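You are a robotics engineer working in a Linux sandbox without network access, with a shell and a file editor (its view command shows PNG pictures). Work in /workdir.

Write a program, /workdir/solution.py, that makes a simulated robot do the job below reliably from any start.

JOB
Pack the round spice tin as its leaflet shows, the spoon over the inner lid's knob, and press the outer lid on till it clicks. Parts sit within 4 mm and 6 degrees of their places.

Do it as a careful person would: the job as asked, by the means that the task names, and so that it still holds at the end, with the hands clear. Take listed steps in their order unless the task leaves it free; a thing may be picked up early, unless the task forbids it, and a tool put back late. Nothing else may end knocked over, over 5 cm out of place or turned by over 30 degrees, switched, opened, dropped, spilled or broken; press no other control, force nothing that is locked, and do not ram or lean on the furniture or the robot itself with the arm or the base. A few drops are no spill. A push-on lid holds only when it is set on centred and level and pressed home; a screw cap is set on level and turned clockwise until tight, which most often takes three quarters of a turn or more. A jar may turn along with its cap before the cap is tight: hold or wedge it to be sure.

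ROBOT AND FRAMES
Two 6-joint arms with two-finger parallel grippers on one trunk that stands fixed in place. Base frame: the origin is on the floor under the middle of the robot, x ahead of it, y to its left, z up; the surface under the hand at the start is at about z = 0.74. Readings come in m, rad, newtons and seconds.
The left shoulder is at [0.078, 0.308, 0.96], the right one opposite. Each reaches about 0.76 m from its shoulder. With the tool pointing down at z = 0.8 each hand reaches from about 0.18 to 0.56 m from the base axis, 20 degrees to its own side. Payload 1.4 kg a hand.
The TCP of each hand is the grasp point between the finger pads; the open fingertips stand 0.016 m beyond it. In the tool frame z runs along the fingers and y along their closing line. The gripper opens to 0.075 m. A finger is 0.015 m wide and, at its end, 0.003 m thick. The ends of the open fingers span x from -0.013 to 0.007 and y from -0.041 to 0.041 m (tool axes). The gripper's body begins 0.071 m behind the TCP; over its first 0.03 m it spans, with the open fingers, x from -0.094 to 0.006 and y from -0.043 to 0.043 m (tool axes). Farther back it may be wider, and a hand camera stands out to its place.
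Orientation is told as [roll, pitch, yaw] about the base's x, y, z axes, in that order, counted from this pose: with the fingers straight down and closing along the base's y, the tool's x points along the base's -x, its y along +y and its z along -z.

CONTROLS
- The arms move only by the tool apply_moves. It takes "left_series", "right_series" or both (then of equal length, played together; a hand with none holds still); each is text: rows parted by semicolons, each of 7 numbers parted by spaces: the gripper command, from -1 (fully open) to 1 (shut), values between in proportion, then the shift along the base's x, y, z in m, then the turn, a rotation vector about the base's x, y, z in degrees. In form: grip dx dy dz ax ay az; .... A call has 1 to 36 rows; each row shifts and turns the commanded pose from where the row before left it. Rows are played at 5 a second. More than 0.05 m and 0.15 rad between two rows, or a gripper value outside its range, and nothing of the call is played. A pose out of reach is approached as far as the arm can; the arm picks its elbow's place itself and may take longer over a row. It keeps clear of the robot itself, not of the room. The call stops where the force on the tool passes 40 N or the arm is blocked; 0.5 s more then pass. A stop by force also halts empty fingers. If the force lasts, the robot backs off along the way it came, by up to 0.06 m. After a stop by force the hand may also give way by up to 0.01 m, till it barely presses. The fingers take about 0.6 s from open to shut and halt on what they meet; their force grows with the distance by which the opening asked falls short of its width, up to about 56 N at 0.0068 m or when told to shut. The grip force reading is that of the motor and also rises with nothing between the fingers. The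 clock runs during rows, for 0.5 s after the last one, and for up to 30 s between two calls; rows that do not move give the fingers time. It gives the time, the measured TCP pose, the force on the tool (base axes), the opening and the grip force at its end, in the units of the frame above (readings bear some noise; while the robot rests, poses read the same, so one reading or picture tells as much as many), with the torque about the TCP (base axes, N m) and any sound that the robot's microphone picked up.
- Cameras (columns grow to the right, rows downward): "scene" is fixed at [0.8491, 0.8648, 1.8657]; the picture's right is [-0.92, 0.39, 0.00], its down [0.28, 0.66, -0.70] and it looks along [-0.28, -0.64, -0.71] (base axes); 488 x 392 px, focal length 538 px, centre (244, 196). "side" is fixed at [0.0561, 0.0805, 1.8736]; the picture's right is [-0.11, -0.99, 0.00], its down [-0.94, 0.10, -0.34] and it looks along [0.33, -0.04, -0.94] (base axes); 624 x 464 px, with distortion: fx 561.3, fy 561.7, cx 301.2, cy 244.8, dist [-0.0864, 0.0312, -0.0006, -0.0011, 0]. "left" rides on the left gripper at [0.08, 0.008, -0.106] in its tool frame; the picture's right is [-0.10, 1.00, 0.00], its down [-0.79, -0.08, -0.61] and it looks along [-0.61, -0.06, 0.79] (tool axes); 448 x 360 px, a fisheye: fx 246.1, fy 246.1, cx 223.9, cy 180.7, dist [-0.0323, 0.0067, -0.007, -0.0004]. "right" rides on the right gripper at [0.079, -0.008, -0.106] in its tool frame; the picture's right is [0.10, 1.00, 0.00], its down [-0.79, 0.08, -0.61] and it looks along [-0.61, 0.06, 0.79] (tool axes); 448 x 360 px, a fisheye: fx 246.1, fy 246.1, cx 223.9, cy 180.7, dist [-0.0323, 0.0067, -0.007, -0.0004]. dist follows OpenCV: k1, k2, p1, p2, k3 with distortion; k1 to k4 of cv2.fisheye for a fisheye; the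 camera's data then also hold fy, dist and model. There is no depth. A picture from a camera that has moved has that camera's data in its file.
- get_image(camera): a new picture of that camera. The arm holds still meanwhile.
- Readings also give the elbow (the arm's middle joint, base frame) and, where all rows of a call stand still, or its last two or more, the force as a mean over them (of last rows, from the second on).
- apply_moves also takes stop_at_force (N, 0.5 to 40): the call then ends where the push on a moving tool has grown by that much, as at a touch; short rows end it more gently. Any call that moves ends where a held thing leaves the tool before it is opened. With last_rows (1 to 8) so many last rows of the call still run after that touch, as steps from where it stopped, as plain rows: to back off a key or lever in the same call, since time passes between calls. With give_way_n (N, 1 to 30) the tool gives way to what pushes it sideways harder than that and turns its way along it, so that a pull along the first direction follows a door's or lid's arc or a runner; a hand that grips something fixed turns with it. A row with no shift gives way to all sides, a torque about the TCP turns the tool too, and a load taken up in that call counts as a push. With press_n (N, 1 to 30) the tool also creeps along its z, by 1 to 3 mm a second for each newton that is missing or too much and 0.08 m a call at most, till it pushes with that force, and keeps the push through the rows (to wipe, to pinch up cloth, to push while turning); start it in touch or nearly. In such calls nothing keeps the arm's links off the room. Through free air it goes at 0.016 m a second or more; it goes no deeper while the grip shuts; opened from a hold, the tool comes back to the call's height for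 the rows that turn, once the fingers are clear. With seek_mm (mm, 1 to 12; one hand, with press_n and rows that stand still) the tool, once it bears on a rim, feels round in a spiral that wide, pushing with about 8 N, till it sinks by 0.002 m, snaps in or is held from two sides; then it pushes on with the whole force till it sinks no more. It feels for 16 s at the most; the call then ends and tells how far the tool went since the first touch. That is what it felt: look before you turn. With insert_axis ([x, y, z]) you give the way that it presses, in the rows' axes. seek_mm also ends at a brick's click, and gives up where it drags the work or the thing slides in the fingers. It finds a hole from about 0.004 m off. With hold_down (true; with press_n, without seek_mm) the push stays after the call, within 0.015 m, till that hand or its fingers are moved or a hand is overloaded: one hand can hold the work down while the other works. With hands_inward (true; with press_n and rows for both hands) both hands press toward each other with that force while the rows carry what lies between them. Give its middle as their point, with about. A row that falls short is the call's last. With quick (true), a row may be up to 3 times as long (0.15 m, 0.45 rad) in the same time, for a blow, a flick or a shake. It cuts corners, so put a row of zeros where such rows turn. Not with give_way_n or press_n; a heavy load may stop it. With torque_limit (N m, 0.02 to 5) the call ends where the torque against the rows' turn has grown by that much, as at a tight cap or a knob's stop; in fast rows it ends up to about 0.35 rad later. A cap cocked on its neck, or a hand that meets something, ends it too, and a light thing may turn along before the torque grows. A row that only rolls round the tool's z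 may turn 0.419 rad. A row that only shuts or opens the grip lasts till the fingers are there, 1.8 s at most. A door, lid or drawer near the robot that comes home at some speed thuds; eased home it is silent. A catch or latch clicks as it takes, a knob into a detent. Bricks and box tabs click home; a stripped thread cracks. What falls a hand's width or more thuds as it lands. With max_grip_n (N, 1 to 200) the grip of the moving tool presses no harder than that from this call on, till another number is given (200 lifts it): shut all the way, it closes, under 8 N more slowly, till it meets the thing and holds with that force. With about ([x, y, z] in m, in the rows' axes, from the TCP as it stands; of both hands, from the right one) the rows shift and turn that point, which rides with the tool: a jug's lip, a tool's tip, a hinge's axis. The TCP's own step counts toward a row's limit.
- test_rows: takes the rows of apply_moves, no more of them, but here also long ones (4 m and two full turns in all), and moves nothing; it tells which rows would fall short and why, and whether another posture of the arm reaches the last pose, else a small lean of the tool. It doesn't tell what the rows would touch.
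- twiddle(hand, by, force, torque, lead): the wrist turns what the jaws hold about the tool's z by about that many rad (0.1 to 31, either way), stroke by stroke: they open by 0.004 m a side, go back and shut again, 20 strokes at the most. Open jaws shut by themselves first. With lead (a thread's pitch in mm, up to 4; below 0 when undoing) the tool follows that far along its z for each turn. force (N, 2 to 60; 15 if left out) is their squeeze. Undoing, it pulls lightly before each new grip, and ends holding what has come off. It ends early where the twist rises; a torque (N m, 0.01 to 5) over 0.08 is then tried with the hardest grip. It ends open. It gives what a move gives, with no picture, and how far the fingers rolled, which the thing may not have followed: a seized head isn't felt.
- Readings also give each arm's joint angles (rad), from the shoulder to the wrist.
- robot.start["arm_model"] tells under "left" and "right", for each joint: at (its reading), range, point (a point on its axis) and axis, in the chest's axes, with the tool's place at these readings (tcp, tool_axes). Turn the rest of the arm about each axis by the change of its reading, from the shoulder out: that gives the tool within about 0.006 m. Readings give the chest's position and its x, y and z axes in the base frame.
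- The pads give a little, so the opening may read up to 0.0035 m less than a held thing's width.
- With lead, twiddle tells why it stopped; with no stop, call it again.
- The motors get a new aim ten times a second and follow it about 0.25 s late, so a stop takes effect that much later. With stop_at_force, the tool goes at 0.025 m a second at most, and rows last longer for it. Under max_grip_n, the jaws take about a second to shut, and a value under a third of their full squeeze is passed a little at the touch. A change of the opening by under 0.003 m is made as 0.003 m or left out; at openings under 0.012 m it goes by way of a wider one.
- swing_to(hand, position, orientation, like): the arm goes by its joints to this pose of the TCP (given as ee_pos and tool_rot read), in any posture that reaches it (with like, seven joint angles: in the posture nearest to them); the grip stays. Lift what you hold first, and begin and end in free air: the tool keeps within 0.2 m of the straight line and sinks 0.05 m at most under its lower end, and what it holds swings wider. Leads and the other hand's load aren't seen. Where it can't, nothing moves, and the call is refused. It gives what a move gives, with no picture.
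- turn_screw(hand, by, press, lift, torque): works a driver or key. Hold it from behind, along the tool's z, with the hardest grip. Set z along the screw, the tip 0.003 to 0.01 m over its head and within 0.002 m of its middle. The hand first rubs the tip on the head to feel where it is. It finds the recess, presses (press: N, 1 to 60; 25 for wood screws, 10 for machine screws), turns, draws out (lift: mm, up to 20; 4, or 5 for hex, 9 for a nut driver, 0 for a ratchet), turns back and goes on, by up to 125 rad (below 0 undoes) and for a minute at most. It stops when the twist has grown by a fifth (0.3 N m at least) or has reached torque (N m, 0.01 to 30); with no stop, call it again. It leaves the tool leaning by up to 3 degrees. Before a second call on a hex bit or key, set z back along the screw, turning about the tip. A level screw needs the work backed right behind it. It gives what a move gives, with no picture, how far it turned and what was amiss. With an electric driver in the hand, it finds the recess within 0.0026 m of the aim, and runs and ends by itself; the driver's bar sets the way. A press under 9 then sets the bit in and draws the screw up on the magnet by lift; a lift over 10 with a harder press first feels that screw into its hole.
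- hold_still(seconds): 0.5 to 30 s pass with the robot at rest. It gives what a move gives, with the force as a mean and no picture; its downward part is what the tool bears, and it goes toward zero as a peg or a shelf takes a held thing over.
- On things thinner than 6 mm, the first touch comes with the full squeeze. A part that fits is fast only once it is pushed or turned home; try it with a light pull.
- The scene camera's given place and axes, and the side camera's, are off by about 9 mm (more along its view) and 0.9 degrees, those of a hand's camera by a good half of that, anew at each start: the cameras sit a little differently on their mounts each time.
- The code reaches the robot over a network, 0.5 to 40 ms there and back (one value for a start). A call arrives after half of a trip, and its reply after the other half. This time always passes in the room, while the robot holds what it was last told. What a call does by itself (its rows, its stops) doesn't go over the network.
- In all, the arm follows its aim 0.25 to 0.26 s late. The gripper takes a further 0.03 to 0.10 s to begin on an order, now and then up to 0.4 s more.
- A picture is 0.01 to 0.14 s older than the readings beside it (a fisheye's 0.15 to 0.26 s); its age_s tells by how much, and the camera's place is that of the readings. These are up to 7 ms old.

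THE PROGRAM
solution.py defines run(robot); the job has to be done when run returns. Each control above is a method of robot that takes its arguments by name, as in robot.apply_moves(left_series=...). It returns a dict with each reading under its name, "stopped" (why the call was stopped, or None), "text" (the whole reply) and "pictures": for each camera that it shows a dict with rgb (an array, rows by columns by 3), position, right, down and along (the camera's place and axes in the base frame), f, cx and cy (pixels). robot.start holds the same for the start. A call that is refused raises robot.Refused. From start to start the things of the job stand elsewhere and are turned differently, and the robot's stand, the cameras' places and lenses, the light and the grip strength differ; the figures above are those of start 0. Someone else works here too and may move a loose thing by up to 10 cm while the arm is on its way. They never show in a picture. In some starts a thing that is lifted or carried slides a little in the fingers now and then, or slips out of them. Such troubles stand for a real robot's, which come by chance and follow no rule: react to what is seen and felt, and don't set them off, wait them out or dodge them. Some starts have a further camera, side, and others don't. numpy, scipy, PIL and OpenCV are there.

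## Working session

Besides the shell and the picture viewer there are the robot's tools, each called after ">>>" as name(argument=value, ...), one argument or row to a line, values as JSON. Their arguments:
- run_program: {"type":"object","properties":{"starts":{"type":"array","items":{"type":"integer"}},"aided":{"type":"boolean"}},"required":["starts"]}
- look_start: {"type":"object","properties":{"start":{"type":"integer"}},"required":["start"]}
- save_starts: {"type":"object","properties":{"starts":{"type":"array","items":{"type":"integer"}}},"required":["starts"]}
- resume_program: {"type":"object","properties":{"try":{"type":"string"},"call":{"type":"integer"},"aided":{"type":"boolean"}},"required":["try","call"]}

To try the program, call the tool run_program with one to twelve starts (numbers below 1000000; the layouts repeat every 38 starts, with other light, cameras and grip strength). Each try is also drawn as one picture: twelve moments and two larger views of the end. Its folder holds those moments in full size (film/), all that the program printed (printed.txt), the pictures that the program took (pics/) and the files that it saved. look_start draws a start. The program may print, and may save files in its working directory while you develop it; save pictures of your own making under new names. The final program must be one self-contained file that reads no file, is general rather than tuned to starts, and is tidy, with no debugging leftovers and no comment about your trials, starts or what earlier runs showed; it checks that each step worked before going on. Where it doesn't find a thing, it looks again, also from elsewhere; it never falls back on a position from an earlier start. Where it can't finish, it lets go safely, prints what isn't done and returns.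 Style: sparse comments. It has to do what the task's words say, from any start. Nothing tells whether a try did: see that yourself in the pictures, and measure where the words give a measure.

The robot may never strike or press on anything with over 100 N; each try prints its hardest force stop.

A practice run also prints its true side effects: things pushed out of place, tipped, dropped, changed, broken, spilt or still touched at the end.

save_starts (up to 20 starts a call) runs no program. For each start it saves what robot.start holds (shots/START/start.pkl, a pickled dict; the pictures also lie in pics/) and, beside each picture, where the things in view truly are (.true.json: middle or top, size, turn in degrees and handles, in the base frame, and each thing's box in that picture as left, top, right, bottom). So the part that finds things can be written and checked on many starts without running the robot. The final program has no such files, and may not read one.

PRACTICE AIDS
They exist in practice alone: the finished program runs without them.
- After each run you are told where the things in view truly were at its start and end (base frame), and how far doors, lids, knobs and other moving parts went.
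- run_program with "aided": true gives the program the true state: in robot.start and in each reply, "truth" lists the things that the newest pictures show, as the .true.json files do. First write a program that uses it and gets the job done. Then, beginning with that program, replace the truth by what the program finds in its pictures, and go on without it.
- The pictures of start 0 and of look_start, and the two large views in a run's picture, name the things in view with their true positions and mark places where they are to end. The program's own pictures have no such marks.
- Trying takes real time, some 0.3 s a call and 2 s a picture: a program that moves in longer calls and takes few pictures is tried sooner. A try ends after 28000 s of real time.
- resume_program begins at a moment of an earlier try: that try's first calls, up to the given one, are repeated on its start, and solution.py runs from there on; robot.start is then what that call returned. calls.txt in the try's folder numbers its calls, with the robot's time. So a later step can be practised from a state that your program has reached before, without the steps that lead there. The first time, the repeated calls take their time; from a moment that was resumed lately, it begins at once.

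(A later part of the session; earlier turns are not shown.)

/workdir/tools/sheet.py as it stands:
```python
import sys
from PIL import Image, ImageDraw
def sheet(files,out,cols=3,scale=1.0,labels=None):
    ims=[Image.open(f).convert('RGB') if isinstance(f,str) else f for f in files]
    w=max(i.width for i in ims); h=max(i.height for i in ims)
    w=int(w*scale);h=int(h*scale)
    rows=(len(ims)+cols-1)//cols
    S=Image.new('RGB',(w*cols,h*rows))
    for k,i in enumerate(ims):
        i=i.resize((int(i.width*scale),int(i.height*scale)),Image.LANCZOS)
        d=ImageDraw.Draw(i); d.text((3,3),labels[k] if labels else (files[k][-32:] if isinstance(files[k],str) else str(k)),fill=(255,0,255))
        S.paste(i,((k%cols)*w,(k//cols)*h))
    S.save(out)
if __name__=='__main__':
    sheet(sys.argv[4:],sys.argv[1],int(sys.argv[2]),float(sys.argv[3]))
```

View /workdir/view/a.png

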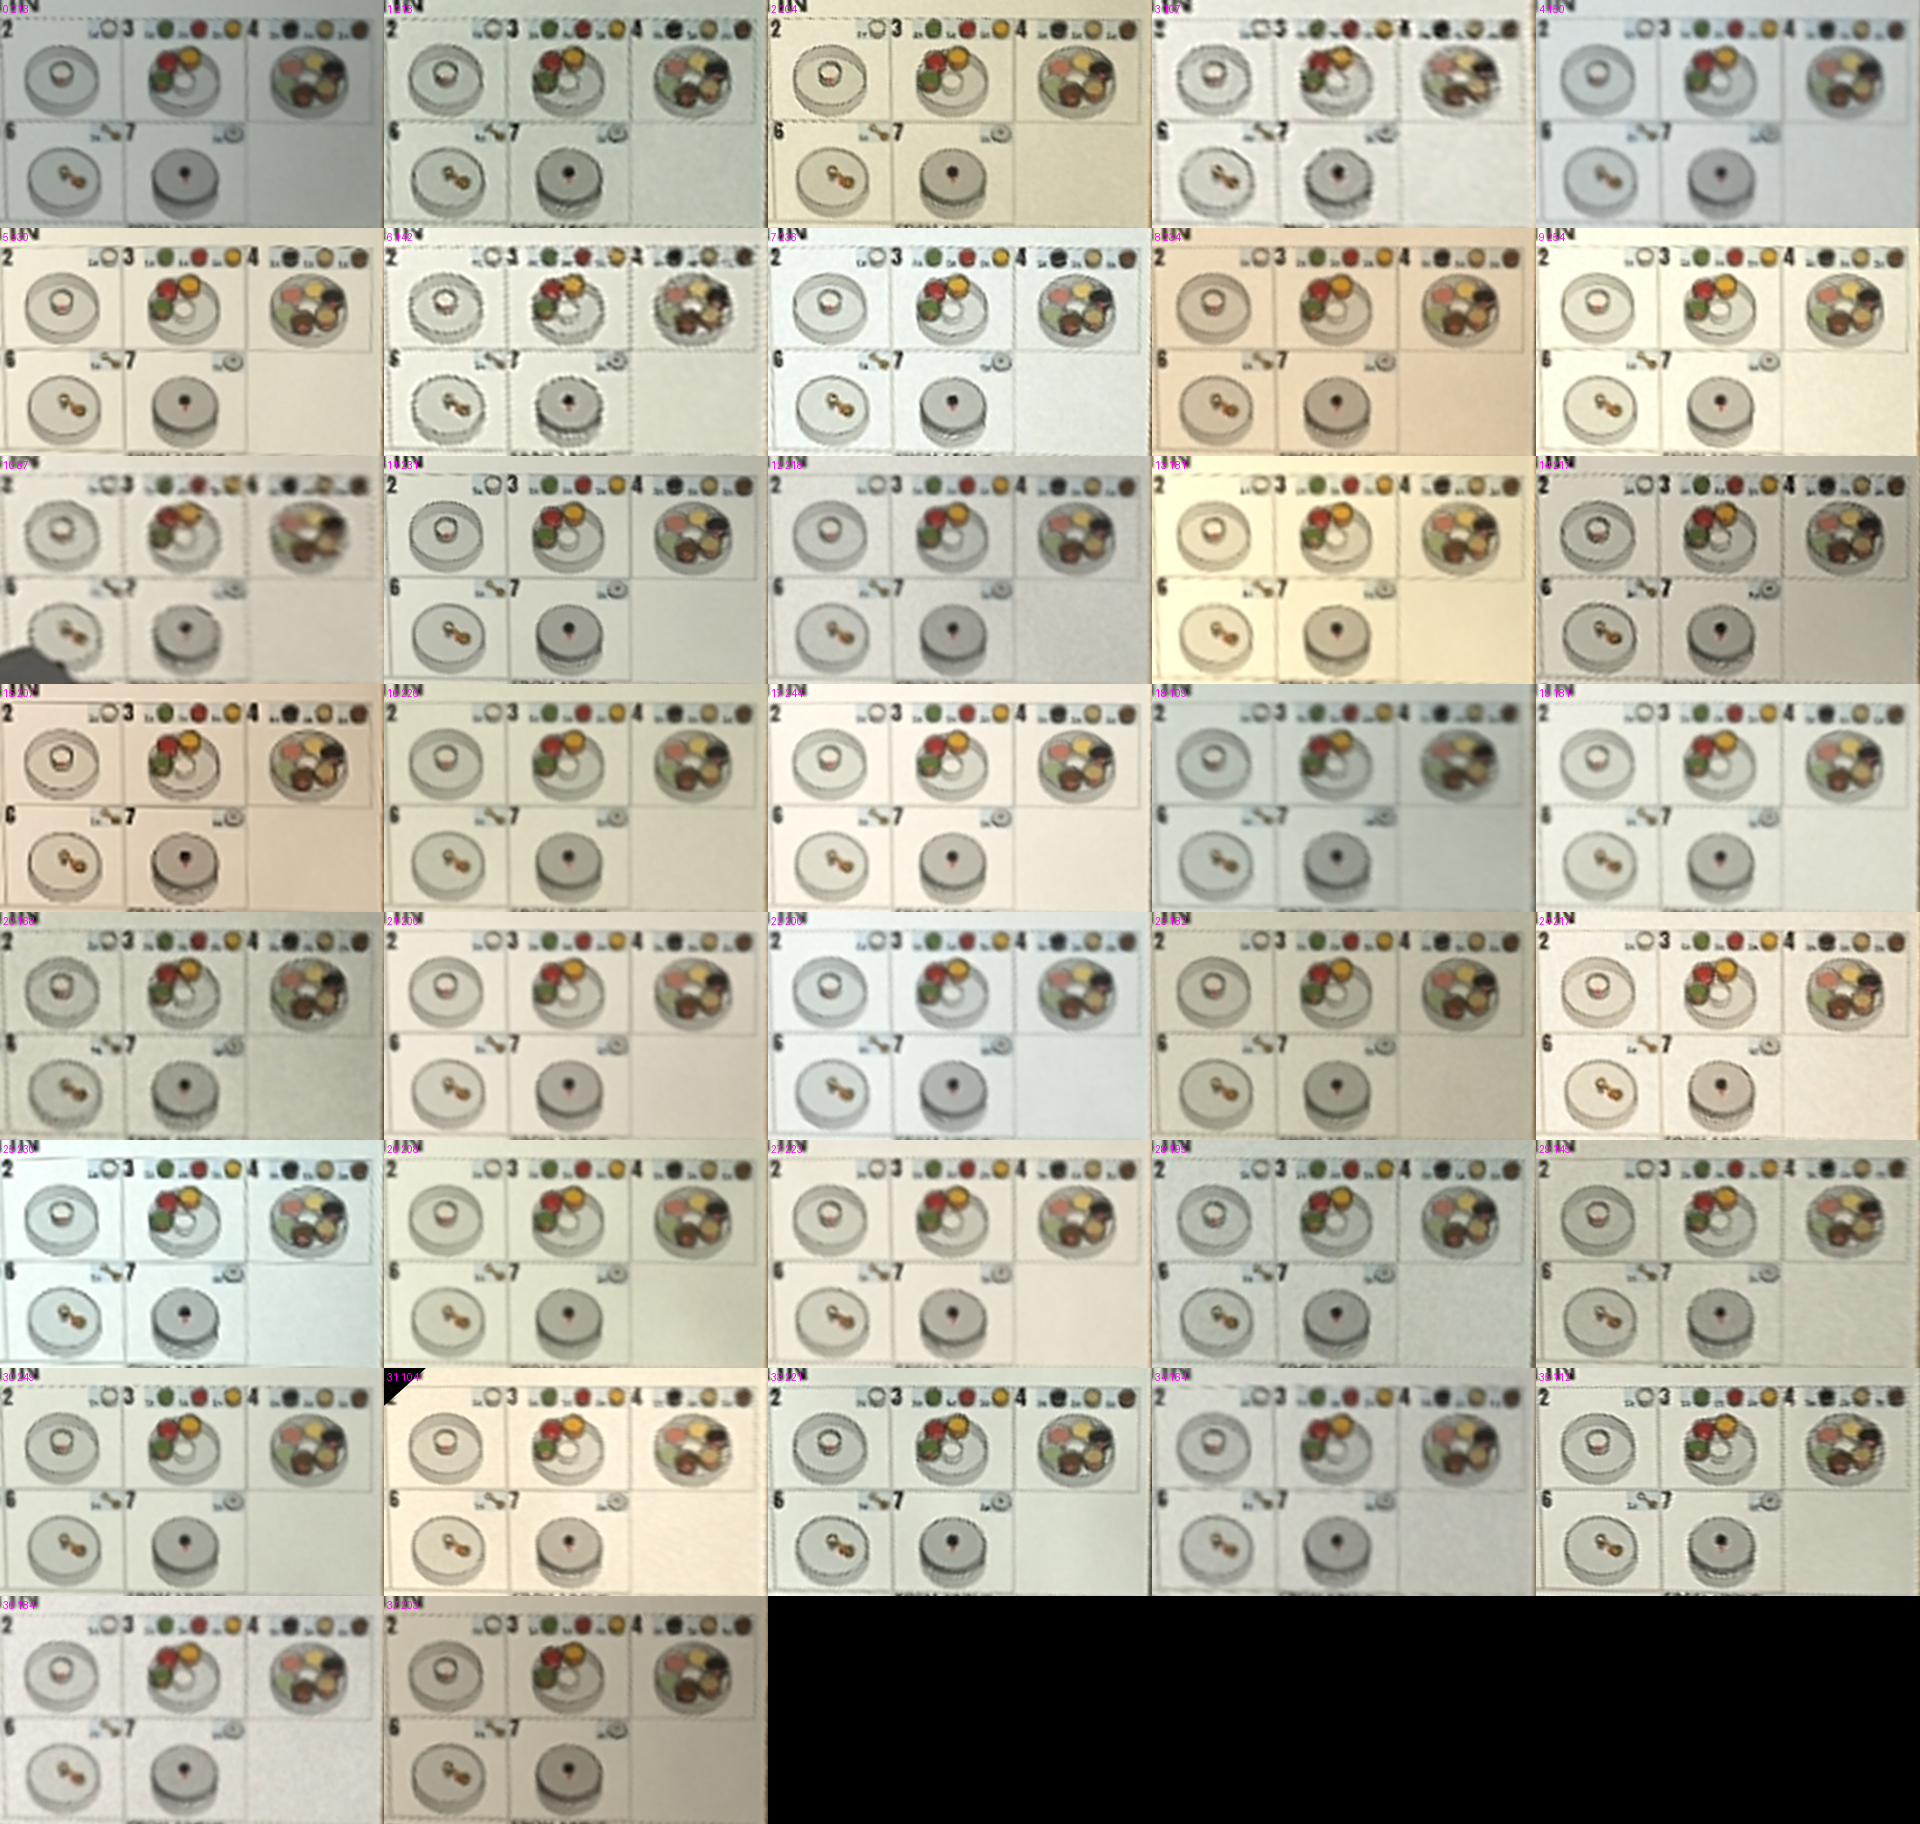

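>>> look_start(
  start=2,
)

```text
time_s: 0.0
left_ee_pos: [0.2963, 0.4103, 1.011]
left_tool_rot: [0.004, 0.004, 0.005]
left_wrist_force: [-0.2, 0.7, -0.2]
left_ft_torque: [0.01, 0.01, 0.01]
left_grip_width: 0.0752
left_gripper_force: 0.1
left_joint angles: [-0.374, 0.119, 0.0, 1.578, 1.447, 1.576, -0.368]
left_elbow: [0.1079, 0.3191, 1.222]
right_ee_pos: [0.2992, -0.25, 1.0315]
right_tool_rot: [0.003, 0.026, 0.003]
right_wrist_force: [0.3, -0.5, -0.2]
right_ft_torque: [-0.03, 0.0, 0.01]
right_grip_width: 0.0752
right_gripper_force: 0.0
right_joint angles: [0.171, 0.098, 0.0, 1.522, 1.546, 1.562, 0.168]
right_elbow: [0.105, -0.2919, 1.2231]
chest position: [-0.0002, -0.0002, 0.9598]
chest axes: [[1.0, 0.0, 0.0], [0.0, 1.0, 0.0], [0.0, 0.0, 1.0]]
pictures: runs/003_start2/pics/000_scene.png, runs/003_start2/pics/000_right.png, runs/003_start2/pics/000_left.png, runs/003_start2/pics/000_side.png
```

```bash
cd /workdir; cat > tools/stack.py <<'E'
import cv2,numpy as np,glob
ref=cv2.imread('view/leaf9.png'); 
g=lambda x: cv2.cvtColor(x,cv2.COLOR_BGR2GRAY).astype(np.float32)
acc=[];
for f in glob.glob('view/leaf*.png'):
    im=cv2.imread(f)
    m=np.zeros((600,840),np.uint8); m[60:400,200:830]=255
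    W=np.eye(3,dtype=np.float32)
    try: cc,W=cv2.findTransformECC(g(ref)[:,:],g(im),W,cv2.MOTION_HOMOGRAPHY,(3,60,1e-6),m,3)
    except Exception as e: continue
    w=cv2.warpPerspective(im,W,(840,600),flags=cv2.INTER_CUBIC|cv2.WARP_INVERSE_MAP).astype(np.float32)
    bg=cv2.GaussianBlur(cv2.dilate(cv2.GaussianBlur(w,(0,0),3),np.ones((121,121))),(0,0),40)
    w=w/bg
    sharp=np.abs(cv2.Laplacian(cv2.GaussianBlur(w,(0,0),1.5)[60:400,200:830],cv2.CV_32F)).mean()
    acc.append((cc,sharp,w))
acc=[a for a in acc if a[0]>0.85]; acc.sort(key=lambda a:-a[1]); print(len(acc))
A=np.mean([a[2] for a in acc[:18]],0)
A=A+1.2*(A-cv2.GaussianBlur(A,(0,0),3))
cv2.imwrite('view/a.png',cv2.resize(np.clip(A[40:420,0:840]*245,0,255).astype(np.uint8),None,fx=2.3,fy=2.3,interpolation=cv2.INTER_CUBIC))
E
python3 tools/stack.py;  python3 tools/sheet.py view/b.png 2 1.4 runs/003_start2/pics/*.png
```

```text
37
```

View /workdir/view/a.png

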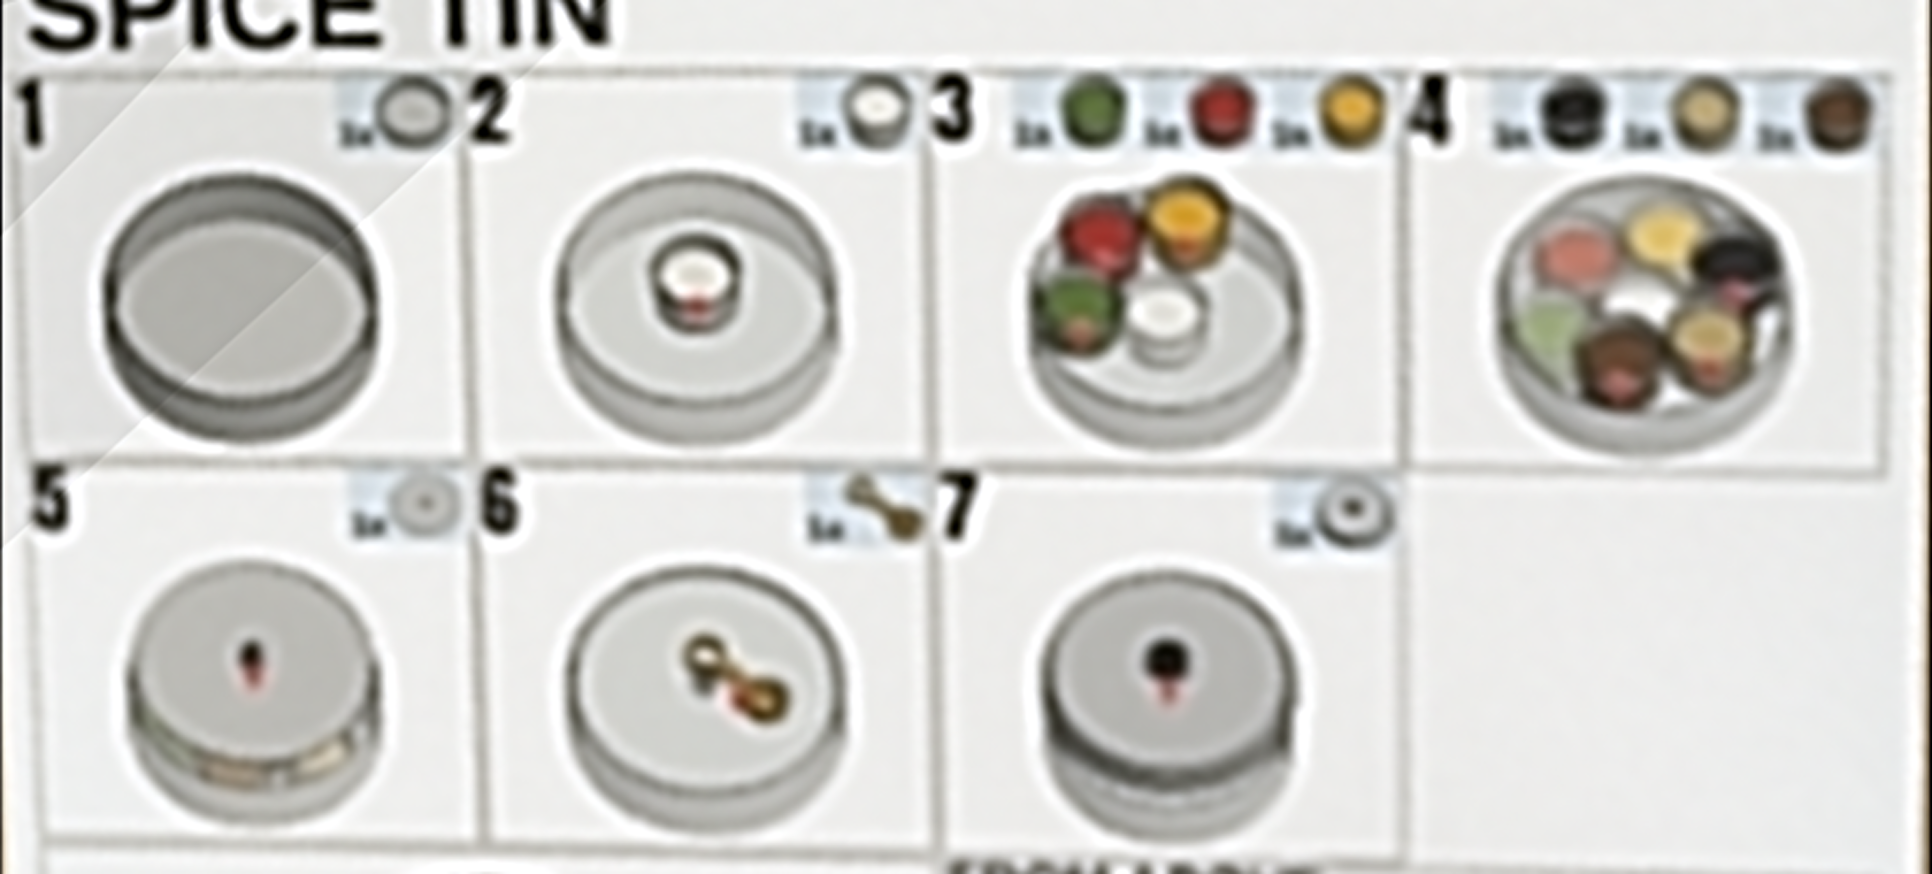

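View /workdir/view/b.png

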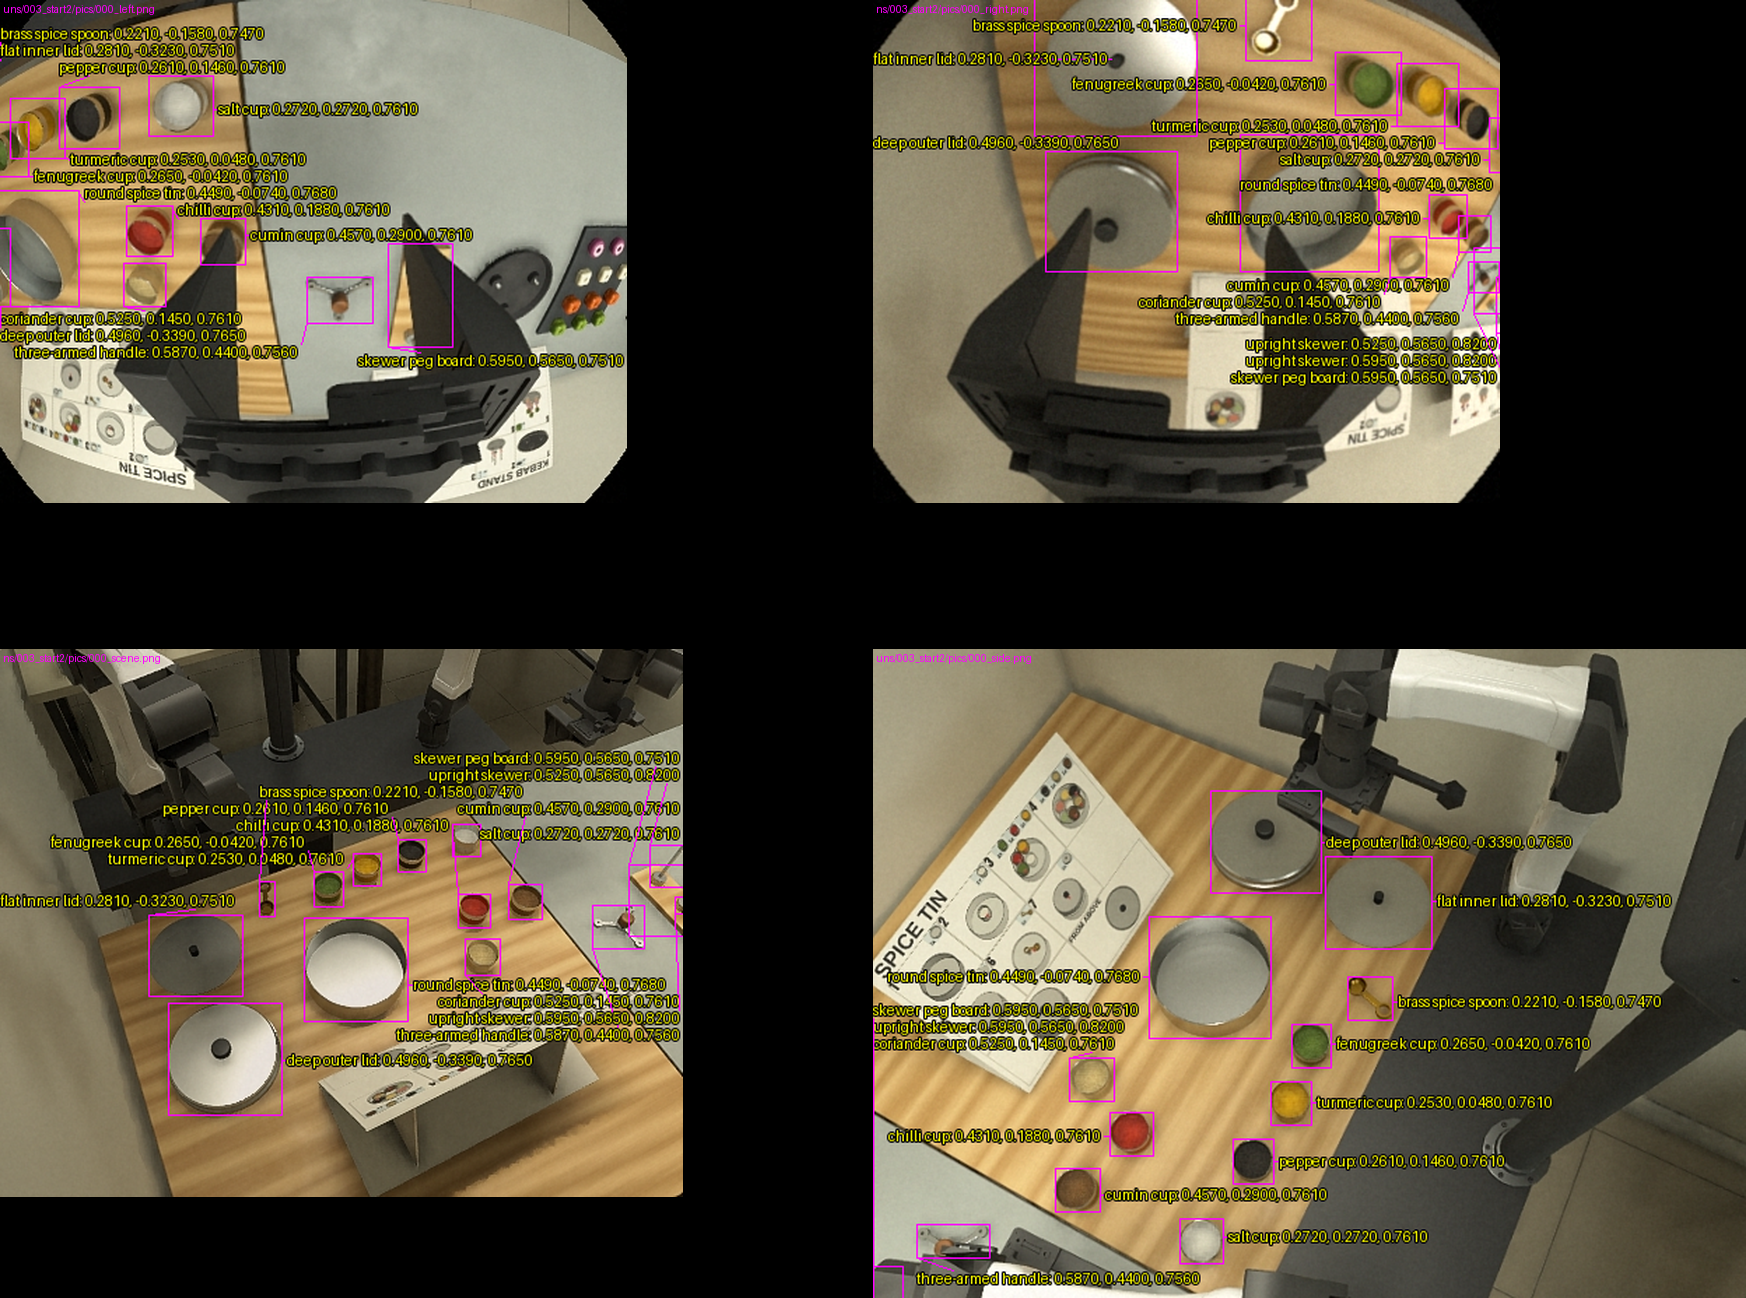

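```bash
cd /workdir; mkdir -p exp; cat > exp/base.py <<'E'
import numpy as np, pickle, time, os
from scipy.spatial.transform import Rotation as Rot
R0=np.diag([-1.,1,-1])
class Rec:
    def __init__(s,robot):
        s.r=robot; s.log=[('start',{},robot.start)]; s.last=robot.start; s.start=robot.start; s.Refused=robot.Refused
    def __getattr__(s,n):
        def f(**k):
            t=time.time(); out=getattr(s.r,n)(**k); out['wall']=time.time()-t
            s.log.append((n,k,out))
            if 'left_ee_pos' in out: s.last=out
            return out
        return f
    def save(s): pickle.dump(s.log,open('log.pkl','wb'))
def rot_of(rpy): return Rot.from_euler('xyz',rpy).as_matrix()@R0
def tool(yaw,pitch=0,roll=0): return Rot.from_euler('xyz',[roll,-pitch,yaw],degrees=True).as_matrix()@R0
def pose(r,h): return np.array(r[h+'_ee_pos']),rot_of(r[h+'_tool_rot'])
def rows(g,d,rv=(0,0,0),n=1,rest=0):
    d=np.array(d,float)/n; rv=np.array(rv,float)/n
    return ';'.join(['%.4f %.5f %.5f %.5f %.4f %.4f %.4f'%(g,*d,*rv)]*n+['%.4f 0 0 0 0 0 0'%g]*rest)
def goto(rb,h,p,R,g=-1,step=0.03,rest=1,**k):
    p0,Rc=pose(rb.last,h); d=np.array(p)-p0; rv=Rot.from_matrix(R@Rc.T).as_rotvec()
    n=int(max(1,np.ceil(np.linalg.norm(d)/step),np.ceil(np.linalg.norm(rv)/0.12)))
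    r=rb.apply_moves(**{h+'_series':rows(g,d,np.degrees(rv),n,rest)},**k)
    p1,R1=pose(r,h)
    print('goto',h,np.round(p,3),'err',np.round((p1-p)*1000,1),np.round(Rot.from_matrix(R1@R.T).as_rotvec(degrees=True),2),r['stopped'],r[h+'_wrist_force'],list(r['pictures']),round(r['wall'],2))
    return r
E
cat exp/base.py > solution.py; cat >> solution.py <<'E'
def run(robot):
    rb=Rec(robot)
    try:
        print(os.getcwd(), os.listdir('.'))
        T={t['name']:t for t in robot.start['truth']}
        tin=np.array(T['round spice tin']['centre'])
        r=goto(rb,'right',[tin[0],tin[1],0.95],tool(20)); print(r['text'])
        for i in range(3):
            r=rb.apply_moves(right_series=rows(-1,[0,0,0])); print(r['right_ee_pos'],r['right_tool_rot'],r['wall'])
        for d in ([.002,0,0],)*4+([-.002,0,0],)*4+([0,.002,0],)*4+([0,-.002,0],)*4+([0,0,.002],)*4+([0,0,-.002],)*4:
            r=rb.apply_moves(right_series=rows(-1,d)); print(d,r['right_ee_pos'],r['right_tool_rot'],r['right_wrist_force'],round(r['wall'],2))
        r=rb.get_image(camera='right'); print(r['text'],r['wall'],list(r))
        r=goto(rb,'right',[tin[0],tin[1],0.87],tool(20)); rb.get_image(camera='right')
        r=goto(rb,'right',[tin[0],tin[1],0.83],tool(20)); rb.get_image(camera='right')
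        for g in (-0.5,0,0.5,1,-1):
            r=rb.apply_moves(right_series=rows(g,[0,0,0],rest=3)); print(g,r['right_grip_width'],r['right_gripper_force']); rb.get_image(camera='right')
        for n in ('fenugreek cup','brass spice spoon','flat inner lid','deep outer lid'):
            c=np.array(T[n]['centre']); top=T[n]['foot_top_z'][1]
            p,_=pose(rb.last,'right'); goto(rb,'right',[p[0],p[1],0.9],pose(rb.last,'right')[1])
            yaw=np.degrees(np.arctan2(c[1]+.3,c[0]-.06))
            goto(rb,'right',[c[0],c[1],0.9],tool(yaw)); rb.get_image(camera='right')
            goto(rb,'right',[c[0],c[1],top+0.045],tool(yaw)); rb.get_image(camera='right')
        rb.get_image(camera='side'); rb.get_image(camera='scene')
    finally: rb.save()
E
```

```text
(no output)
```

>>> run_program(
  starts=[2],
  aided=true,
)

```text
start 2: the program ran to its end; ended at 52 s after 65 calls; force stops 0; side effects: none; picture: runs/004_start2/film.png
truly, at the start (base frame, m): round spice tin middle [0.449, -0.074, 0.768], turned -63.0 degrees; salt cup middle [0.272, 0.272, 0.761], turned -86.0 degrees; turmeric cup middle [0.253, 0.048, 0.761], turned -178.0 degrees; chilli cup middle [0.431, 0.188, 0.761], turned -123.0 degrees; fenugreek cup middle [0.265, -0.042, 0.761], turned 130.0 degrees; cumin cup middle [0.457, 0.29, 0.761], turned -13.0 degrees; coriander cup middle [0.525, 0.145, 0.761], turned -30.0 degrees; pepper cup middle [0.261, 0.146, 0.761], turned 145.0 degrees; flat inner lid middle [0.281, -0.323, 0.751], turned -86.0 degrees; brass spice spoon middle [0.221, -0.158, 0.747], turned -17.0 degrees; deep outer lid middle [0.496, -0.339, 0.765], turned 97.0 degrees; upright skewer middle [0.525, 0.565, 0.82], turned -90.0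 degrees; three-armed handle middle [0.587, 0.44, 0.756], turned -90.0 degrees; upright skewer middle [0.595, 0.565, 0.82], turned -90.0 degrees; skewer peg board middle [0.595, 0.565, 0.751], turned -90.0 degrees
truly, at the end (base frame, m): round spice tin middle [0.449, -0.074, 0.768], turned -63.0 degrees; salt cup middle [0.272, 0.272, 0.761], turned -86.0 degrees; turmeric cup middle [0.253, 0.048, 0.761], turned -178.0 degrees; chilli cup middle [0.431, 0.188, 0.761], turned -123.0 degrees; fenugreek cup middle [0.265, -0.042, 0.761], turned 130.0 degrees; cumin cup middle [0.457, 0.29, 0.761], turned -13.0 degrees; coriander cup middle [0.525, 0.145, 0.761], turned -30.0 degrees; pepper cup middle [0.261, 0.146, 0.761], turned 145.0 degrees; flat inner lid middle [0.281, -0.323, 0.751], turned -86.0 degrees; brass spice spoon middle [0.221, -0.158, 0.747], turned -17.0 degrees; deep outer lid middle [0.496, -0.339, 0.765], turned 97.0 degrees; upright skewer middle [0.525, 0.565, 0.82], turned -90.0 degrees; three-armed handle middle [0.587, 0.44, 0.756], turned -90.0 degrees; spice tin leaflet middle [0.698, -0.006, 0.873], turned -90.0 degrees; upright skewer middle [0.595, 0.565, 0.82], turned -90.0 degrees; skewer peg board middle [0.595, 0.565, 0.751], turned -90.0 degrees
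81, 0.9669] [0.01, -0.005, 0.272] [0.6, 0.1, -0.6] 0.62
[0, -0.002, 0] [0.4147, -0.1093, 0.9669] [0.011, -0.005, 0.271] [1.1, 0.6, -0.2] 0.63
[0, -0.002, 0] [0.414, -0.1102, 0.9658] [0.01, 0.0, 0.269] [0.0, 0.4, 0.0] 0.72
[0, 0, 0.002] [0.414, -0.1103, 0.966] [0.01, 0.002, 0.269] [0.0, 0.0, 0.6] 0.71
[0, 0, 0.002] [0.4132, -0.1105, 0.965] [0.011, 0.003, 0.269] [3.3, 0.3, 1.0] 0.68
[0, 0, 0.002] [0.4132, -0.1106, 0.9649] [0.009, 0.003, 0.269] [-0.4, 0.4, 0.0] 1.1
[0, 0, 0.002] [0.4133, -0.1109, 0.965] [0.009, 0.003, 0.267] [2.1, 0.2, 0.5] 0.68
[0, 0, -0.002] [0.4123, -0.1112, 0.9645] [0.009, 0.007, 0.267] [1.5, 0.7, 0.8] 0.74
[0, 0, -0.002] [0.4113, -0.112, 0.9632] [0.007, 0.012, 0.267] [2.6, 0.2, 0.2] 0.69
[0, 0, -0.002] [0.4112, -0.1121, 0.961] [0.007, 0.016, 0.267] [1.8, 1.3, 0.8] 0.74
[0, 0, -0.002] [0.4104, -0.1124, 0.9581] [0.007, 0.016, 0.267] [2.5, 1.7, 0.5] 0.83
taken 1.518537998199463 ['stopped', 'text', 'taken', 'truth', 'pictures', 'wall']
goto right [ 0.449 -0.074  0.87 ] err [ 1.1 -2.7  8.7] [ 0.78 -1.   -0.57] None [-2.1, -1.7, -1.2] [] 1.2
goto right [ 0.449 -0.074  0.83 ] err [3.2 1.9 2.8] [ 0.21 -0.23  0.23] None [-0.8, -0.8, 0.9] [] 1.0
-0.5 0.056 0.1
0 0.038 0.1
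0.5 0.0192 0.0
1 0.0 41.2
-1 0.0748 0.0
goto right [ 0.452 -0.072  0.9  ] err [ -0.4  -0.8 -16. ] [-0.84  1.46  0.  ] None [3.9, 1.6, -0.4] [] 1.1
goto right [ 0.265 -0.042  0.9  ] err [-4.9 -5.   3.9] [-0.63  0.5   0.15] None [-1.0, -1.3, -1.2] [] 2.79
goto right [ 0.265 -0.042  0.827] err [ 4.3  6.1 13. ] [ 1.88 -1.5  -0.02] None [0.3, -0.1, -0.1] [] 1.31
goto right [ 0.269 -0.036  0.9  ] err [ -0.9  -1.6 -11.1] [-0.54  0.43  0.29] None [1.1, 0.4, -0.2] [] 1.36
goto right [ 0.221 -0.158  0.9  ] err [3.2 3.8 7.7] [ 0.44 -0.76  0.3 ] None [1.4, 1.7, 0.3] [] 1.62
goto right [ 0.221 -0.158  0.799] err [-3.1 -2.5  2. ] [-0.4   0.03 -0.04] None [-0.6, -0.3, 1.7] [] 1.74
goto right [ 0.218 -0.16   0.9  ] err [ 0.1  0.  -6.5] [-0.3   0.42  0.11] None [1.2, 0.2, -1.6] [] 2.19
goto right [ 0.281 -0.323  0.9  ] err [-1.5 -1.   2. ] [-0.25 -0.66 -0.65] None [-0.6, 0.7, -0.7] [] 2.9
goto right [ 0.281 -0.323  0.807] err [ 2.4 -1.2  4.6] [ 0.01  0.11 -0.07] None [0.8, 0.1, 0.7] [] 1.88
goto right [ 0.283 -0.324  0.9  ] err [-2.6  0.  -8.7] [0.07 0.68 0.11] None [1.1, 0.2, -0.5] [] 1.37
goto right [ 0.496 -0.339  0.9  ] err [ 4.8 -2.4 12.3] [-0.13 -1.48  0.13] None [1.0, -0.6, 1.2] [] 2.73
goto right [ 0.496 -0.339  0.835] err [-2.9  0.3 -1.6] [0.05 0.57 0.18] None [-3.3, -0.2, -1.1] [] 1.52
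```

```bash
cd /workdir; ls runs/004_start2 runs/004_start2/pics; head -62 runs/004_start2/printed.txt | cut -c1-220; python3 tools/sheet.py view/a.png 4 1 runs/004_start2/pics/*right.png
```

```text
runs/004_start2:
calls.txt
film
film.png
log.pkl
pics
printed.txt
solution.py

runs/004_start2/pics:
000_left.json
000_left.png
000_right.json
000_right.png
000_scene.json
000_scene.png
000_side.json
000_side.png
032_right.json
032_right.png
035_right.json
035_right.png
037_right.json
037_right.png
039_right.json
039_right.png
041_right.json
041_right.png
044_right.json
044_right.png
046_right.json
046_right.png
048_right.json
048_right.png
052_right.json
052_right.png
054_right.json
054_right.png
057_right.json
057_right.png
060_right.json
060_right.png
063_right.json
063_right.png
066_right.json
066_right.png
069_right.json
069_right.png
072_right.json
072_right.png
073_side.json
073_side.png
074_scene.json
074_scene.png
/workdir/runs/004_start2 ['.link', 'solution.py', 'printed.txt', 'pics']
goto right [ 0.449 -0.074  0.95 ] err [-36.3 -39.1  22.4] [ 0.78 -0.17 -4.87] None [-1.4, -0.5, 0.2] [] 2.18
time_s: 2.1
left_ee_pos: [0.2964, 0.4101, 1.011]
left_tool_rot: [0.004, 0.004, 0.004]
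left_wrist_force: [-0.1, -1.1, 0.4]
left_ft_torque: [-0.02, 0.01, 0.01]
left_grip_width: 0.0752
left_gripper_force: 0.1
left_joint angles: [-0.372, 0.119, 0.0, 1.578, 1.447, 1.576, -0.368]
left_elbow: [0.1079, 0.3191, 1.222]
right_ee_pos: [0.4127, -0.1131, 0.9724]
right_tool_rot: [0.012, -0.007, 0.264]
right_wrist_force: [-1.4, -0.5, 0.2]
right_ft_torque: [-0.01, 0.02, 0.01]
right_grip_width: 0.0752
right_gripper_force: 0.0
right_joint angles: [0.461, 0.717, 0.0, 0.878, 1.536, 1.56, 0.197]
right_elbow: [0.233, -0.2139, 1.1589]
right hand out of reach, approached as far as the arm can: row 8 (row 8: joint 4 at its end (1 is at the shoulder); short by 0.028 m and 0.035 rad)
right joints allow a turn about the tool's z of: [1.92, -2.269]
chest position: [-0.0002, -0.0002, 0.9598]
chest axes: [[1.0, 0.0, 0.0], [0.0, 1.0, 0.0], [0.0, 0.0, 1.0]]
[0.4125, -0.1128, 0.9724] [0.012, -0.007, 0.264] 0.6548621654510498
[0.4125, -0.1128, 0.9724] [0.012, -0.007, 0.264] 0.7146058082580566
[0.4125, -0.1128, 0.9723] [0.012, -0.007, 0.264] 0.6553850173950195
[0.002, 0, 0] [0.4129, -0.1126, 0.9701] [0.011, -0.002, 0.263] [-1.9, -0.3, -0.3] 0.65
[0.002, 0, 0] [0.4143, -0.1126, 0.9687] [0.011, 0.0, 0.263] [-2.2, -0.9, -0.3] 0.71
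[0.002, 0, 0] [0.4158, -0.1132, 0.9681] [0.011, -0.003, 0.263] [-2.9, -1.3, -1.4] 0.83
[0.002, 0, 0] [0.4167, -0.113, 0.9675] [0.011, -0.002, 0.265] [-3.8, -2.3, -1.8] 0.69
[-0.002, 0, 0] [0.4165, -0.1131, 0.9676] [0.011, -0.003, 0.265] [-0.9, 0.3, -0.3] 0.71
[-0.002, 0, 0] [0.4162, -0.1129, 0.9675] [0.011, -0.003, 0.265] [0.9, -0.3, 0.1] 0.68
[-0.002, 0, 0] [0.414, -0.1133, 0.9645] [0.009, 0.005, 0.267] [2.1, 0.6, 0.2] 0.53
[-0.002, 0, 0] [0.4137, -0.1134, 0.9642] [0.009, 0.009, 0.267] [-3.3, -1.3, -1.1] 0.55
[0, 0.002, 0] [0.4138, -0.1126, 0.9646] [0.009, 0.007, 0.269] [-0.6, -0.9, -0.8] 0.54
[0, 0.002, 0] [0.4133, -0.1115, 0.9645] [0.009, 0.007, 0.27] [-2.0, -2.1, -1.2] 0.53
[0, 0.002, 0] [0.4134, -0.1091, 0.9657] [0.011, 0.002, 0.274] [-0.1, -0.2, -0.4] 0.73
[0, 0.002, 0] [0.4135, -0.1071, 0.9668] [0.01, -0.003, 0.274] [-3.1, -1.4, -0.7] 0.59
[0, -0.002, 0] [0.4137, -0.1074, 0.9668] [0.01, -0.003, 0.274] [-2.4, -2.3, 0.3] 0.55
[0, -0.002, 0] [0.4141, -0.1081, 0.9669] [0.01, -0.005, 0.272] [0.6, 0.1, -0.6] 0.62
[0, -0.002, 0] [0.4147, -0.1093, 0.9669] [0.011, -0.005, 0.271] [1.1, 0.6, -0.2] 0.63
[0, -0.002, 0] [0.414, -0.1102, 0.9658] [0.01, 0.0, 0.269] [0.0, 0.4, 0.0] 0.72
[0, 0, 0.002] [0.414, -0.1103, 0.966] [0.01, 0.002, 0.269] [0.0, 0.0, 0.6] 0.71
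[0, 0, 0.002] [0.4132, -0.1105, 0.965] [0.011, 0.003, 0.269] [3.3, 0.3, 1.0] 0.68
[0, 0, 0.002] [0.4132, -0.1106, 0.9649] [0.009, 0.003, 0.269] [-0.4, 0.4, 0.0] 1.1
[0, 0, 0.002] [0.4133, -0.1109, 0.965] [0.009, 0.003, 0.267] [2.1, 0.2, 0.5] 0.68
[0, 0, -0.002] [0.4123, -0.1112, 0.9645] [0.009, 0.007, 0.267] [1.5, 0.7, 0.8] 0.74
[0, 0, -0.002] [0.4113, -0.112, 0.9632] [0.007, 0.012, 0.267] [2.6, 0.2, 0.2] 0.69
[0, 0, -0.002] [0.4112, -0.1121, 0.961] [0.007, 0.016, 0.267] [1.8, 1.3, 0.8] 0.74
[0, 0, -0.002] [0.4104, -0.1124, 0.9581] [0.007, 0.016, 0.267] [2.5, 1.7, 0.5] 0.83
taken 1.518537998199463 ['stopped', 'text', 'taken', 'truth', 'pictures', 'wall']
goto right [ 0.449 -0.074  0.87 ] err [ 1.1 -2.7  8.7] [ 0.78 -1.   -0.57] None [-2.1, -1.7, -1.2] [] 1.2
goto right [ 0.449 -0.074  0.83 ] err [3.2 1.9 2.8] [ 0.21 -0.23  0.23] None [-0.8, -0.8, 0.9] [] 1.0
-0.5 0.056 0.1
0 0.038 0.1
0.5 0.0192 0.0
1 0.0 41.2
-1 0.0748 0.0
goto right [ 0.452 -0.072  0.9  ] err [ -0.4  -0.8 -16. ] [-0.84  1.46  0.  ] None [3.9, 1.6, -0.4] [] 1.1
goto right [ 0.265 -0.042  0.9  ] err [-4.9 -5.   3.9] [-0.63  0.5   0.15] None [-1.0, -1.3, -1.2] [] 2.79
goto right [ 0.265 -0.042  0.827] err [ 4.3  6.1 13. ] [ 1.88 -1.5  -0.02] None [0.3, -0.1, -0.1] [] 1.31
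goto right [ 0.269 -0.036  0.9  ] err [ -0.9  -1.6 -11.1] [-0.54  0.43  0.29] None [1.1, 0.4, -0.2] [] 1.36
```

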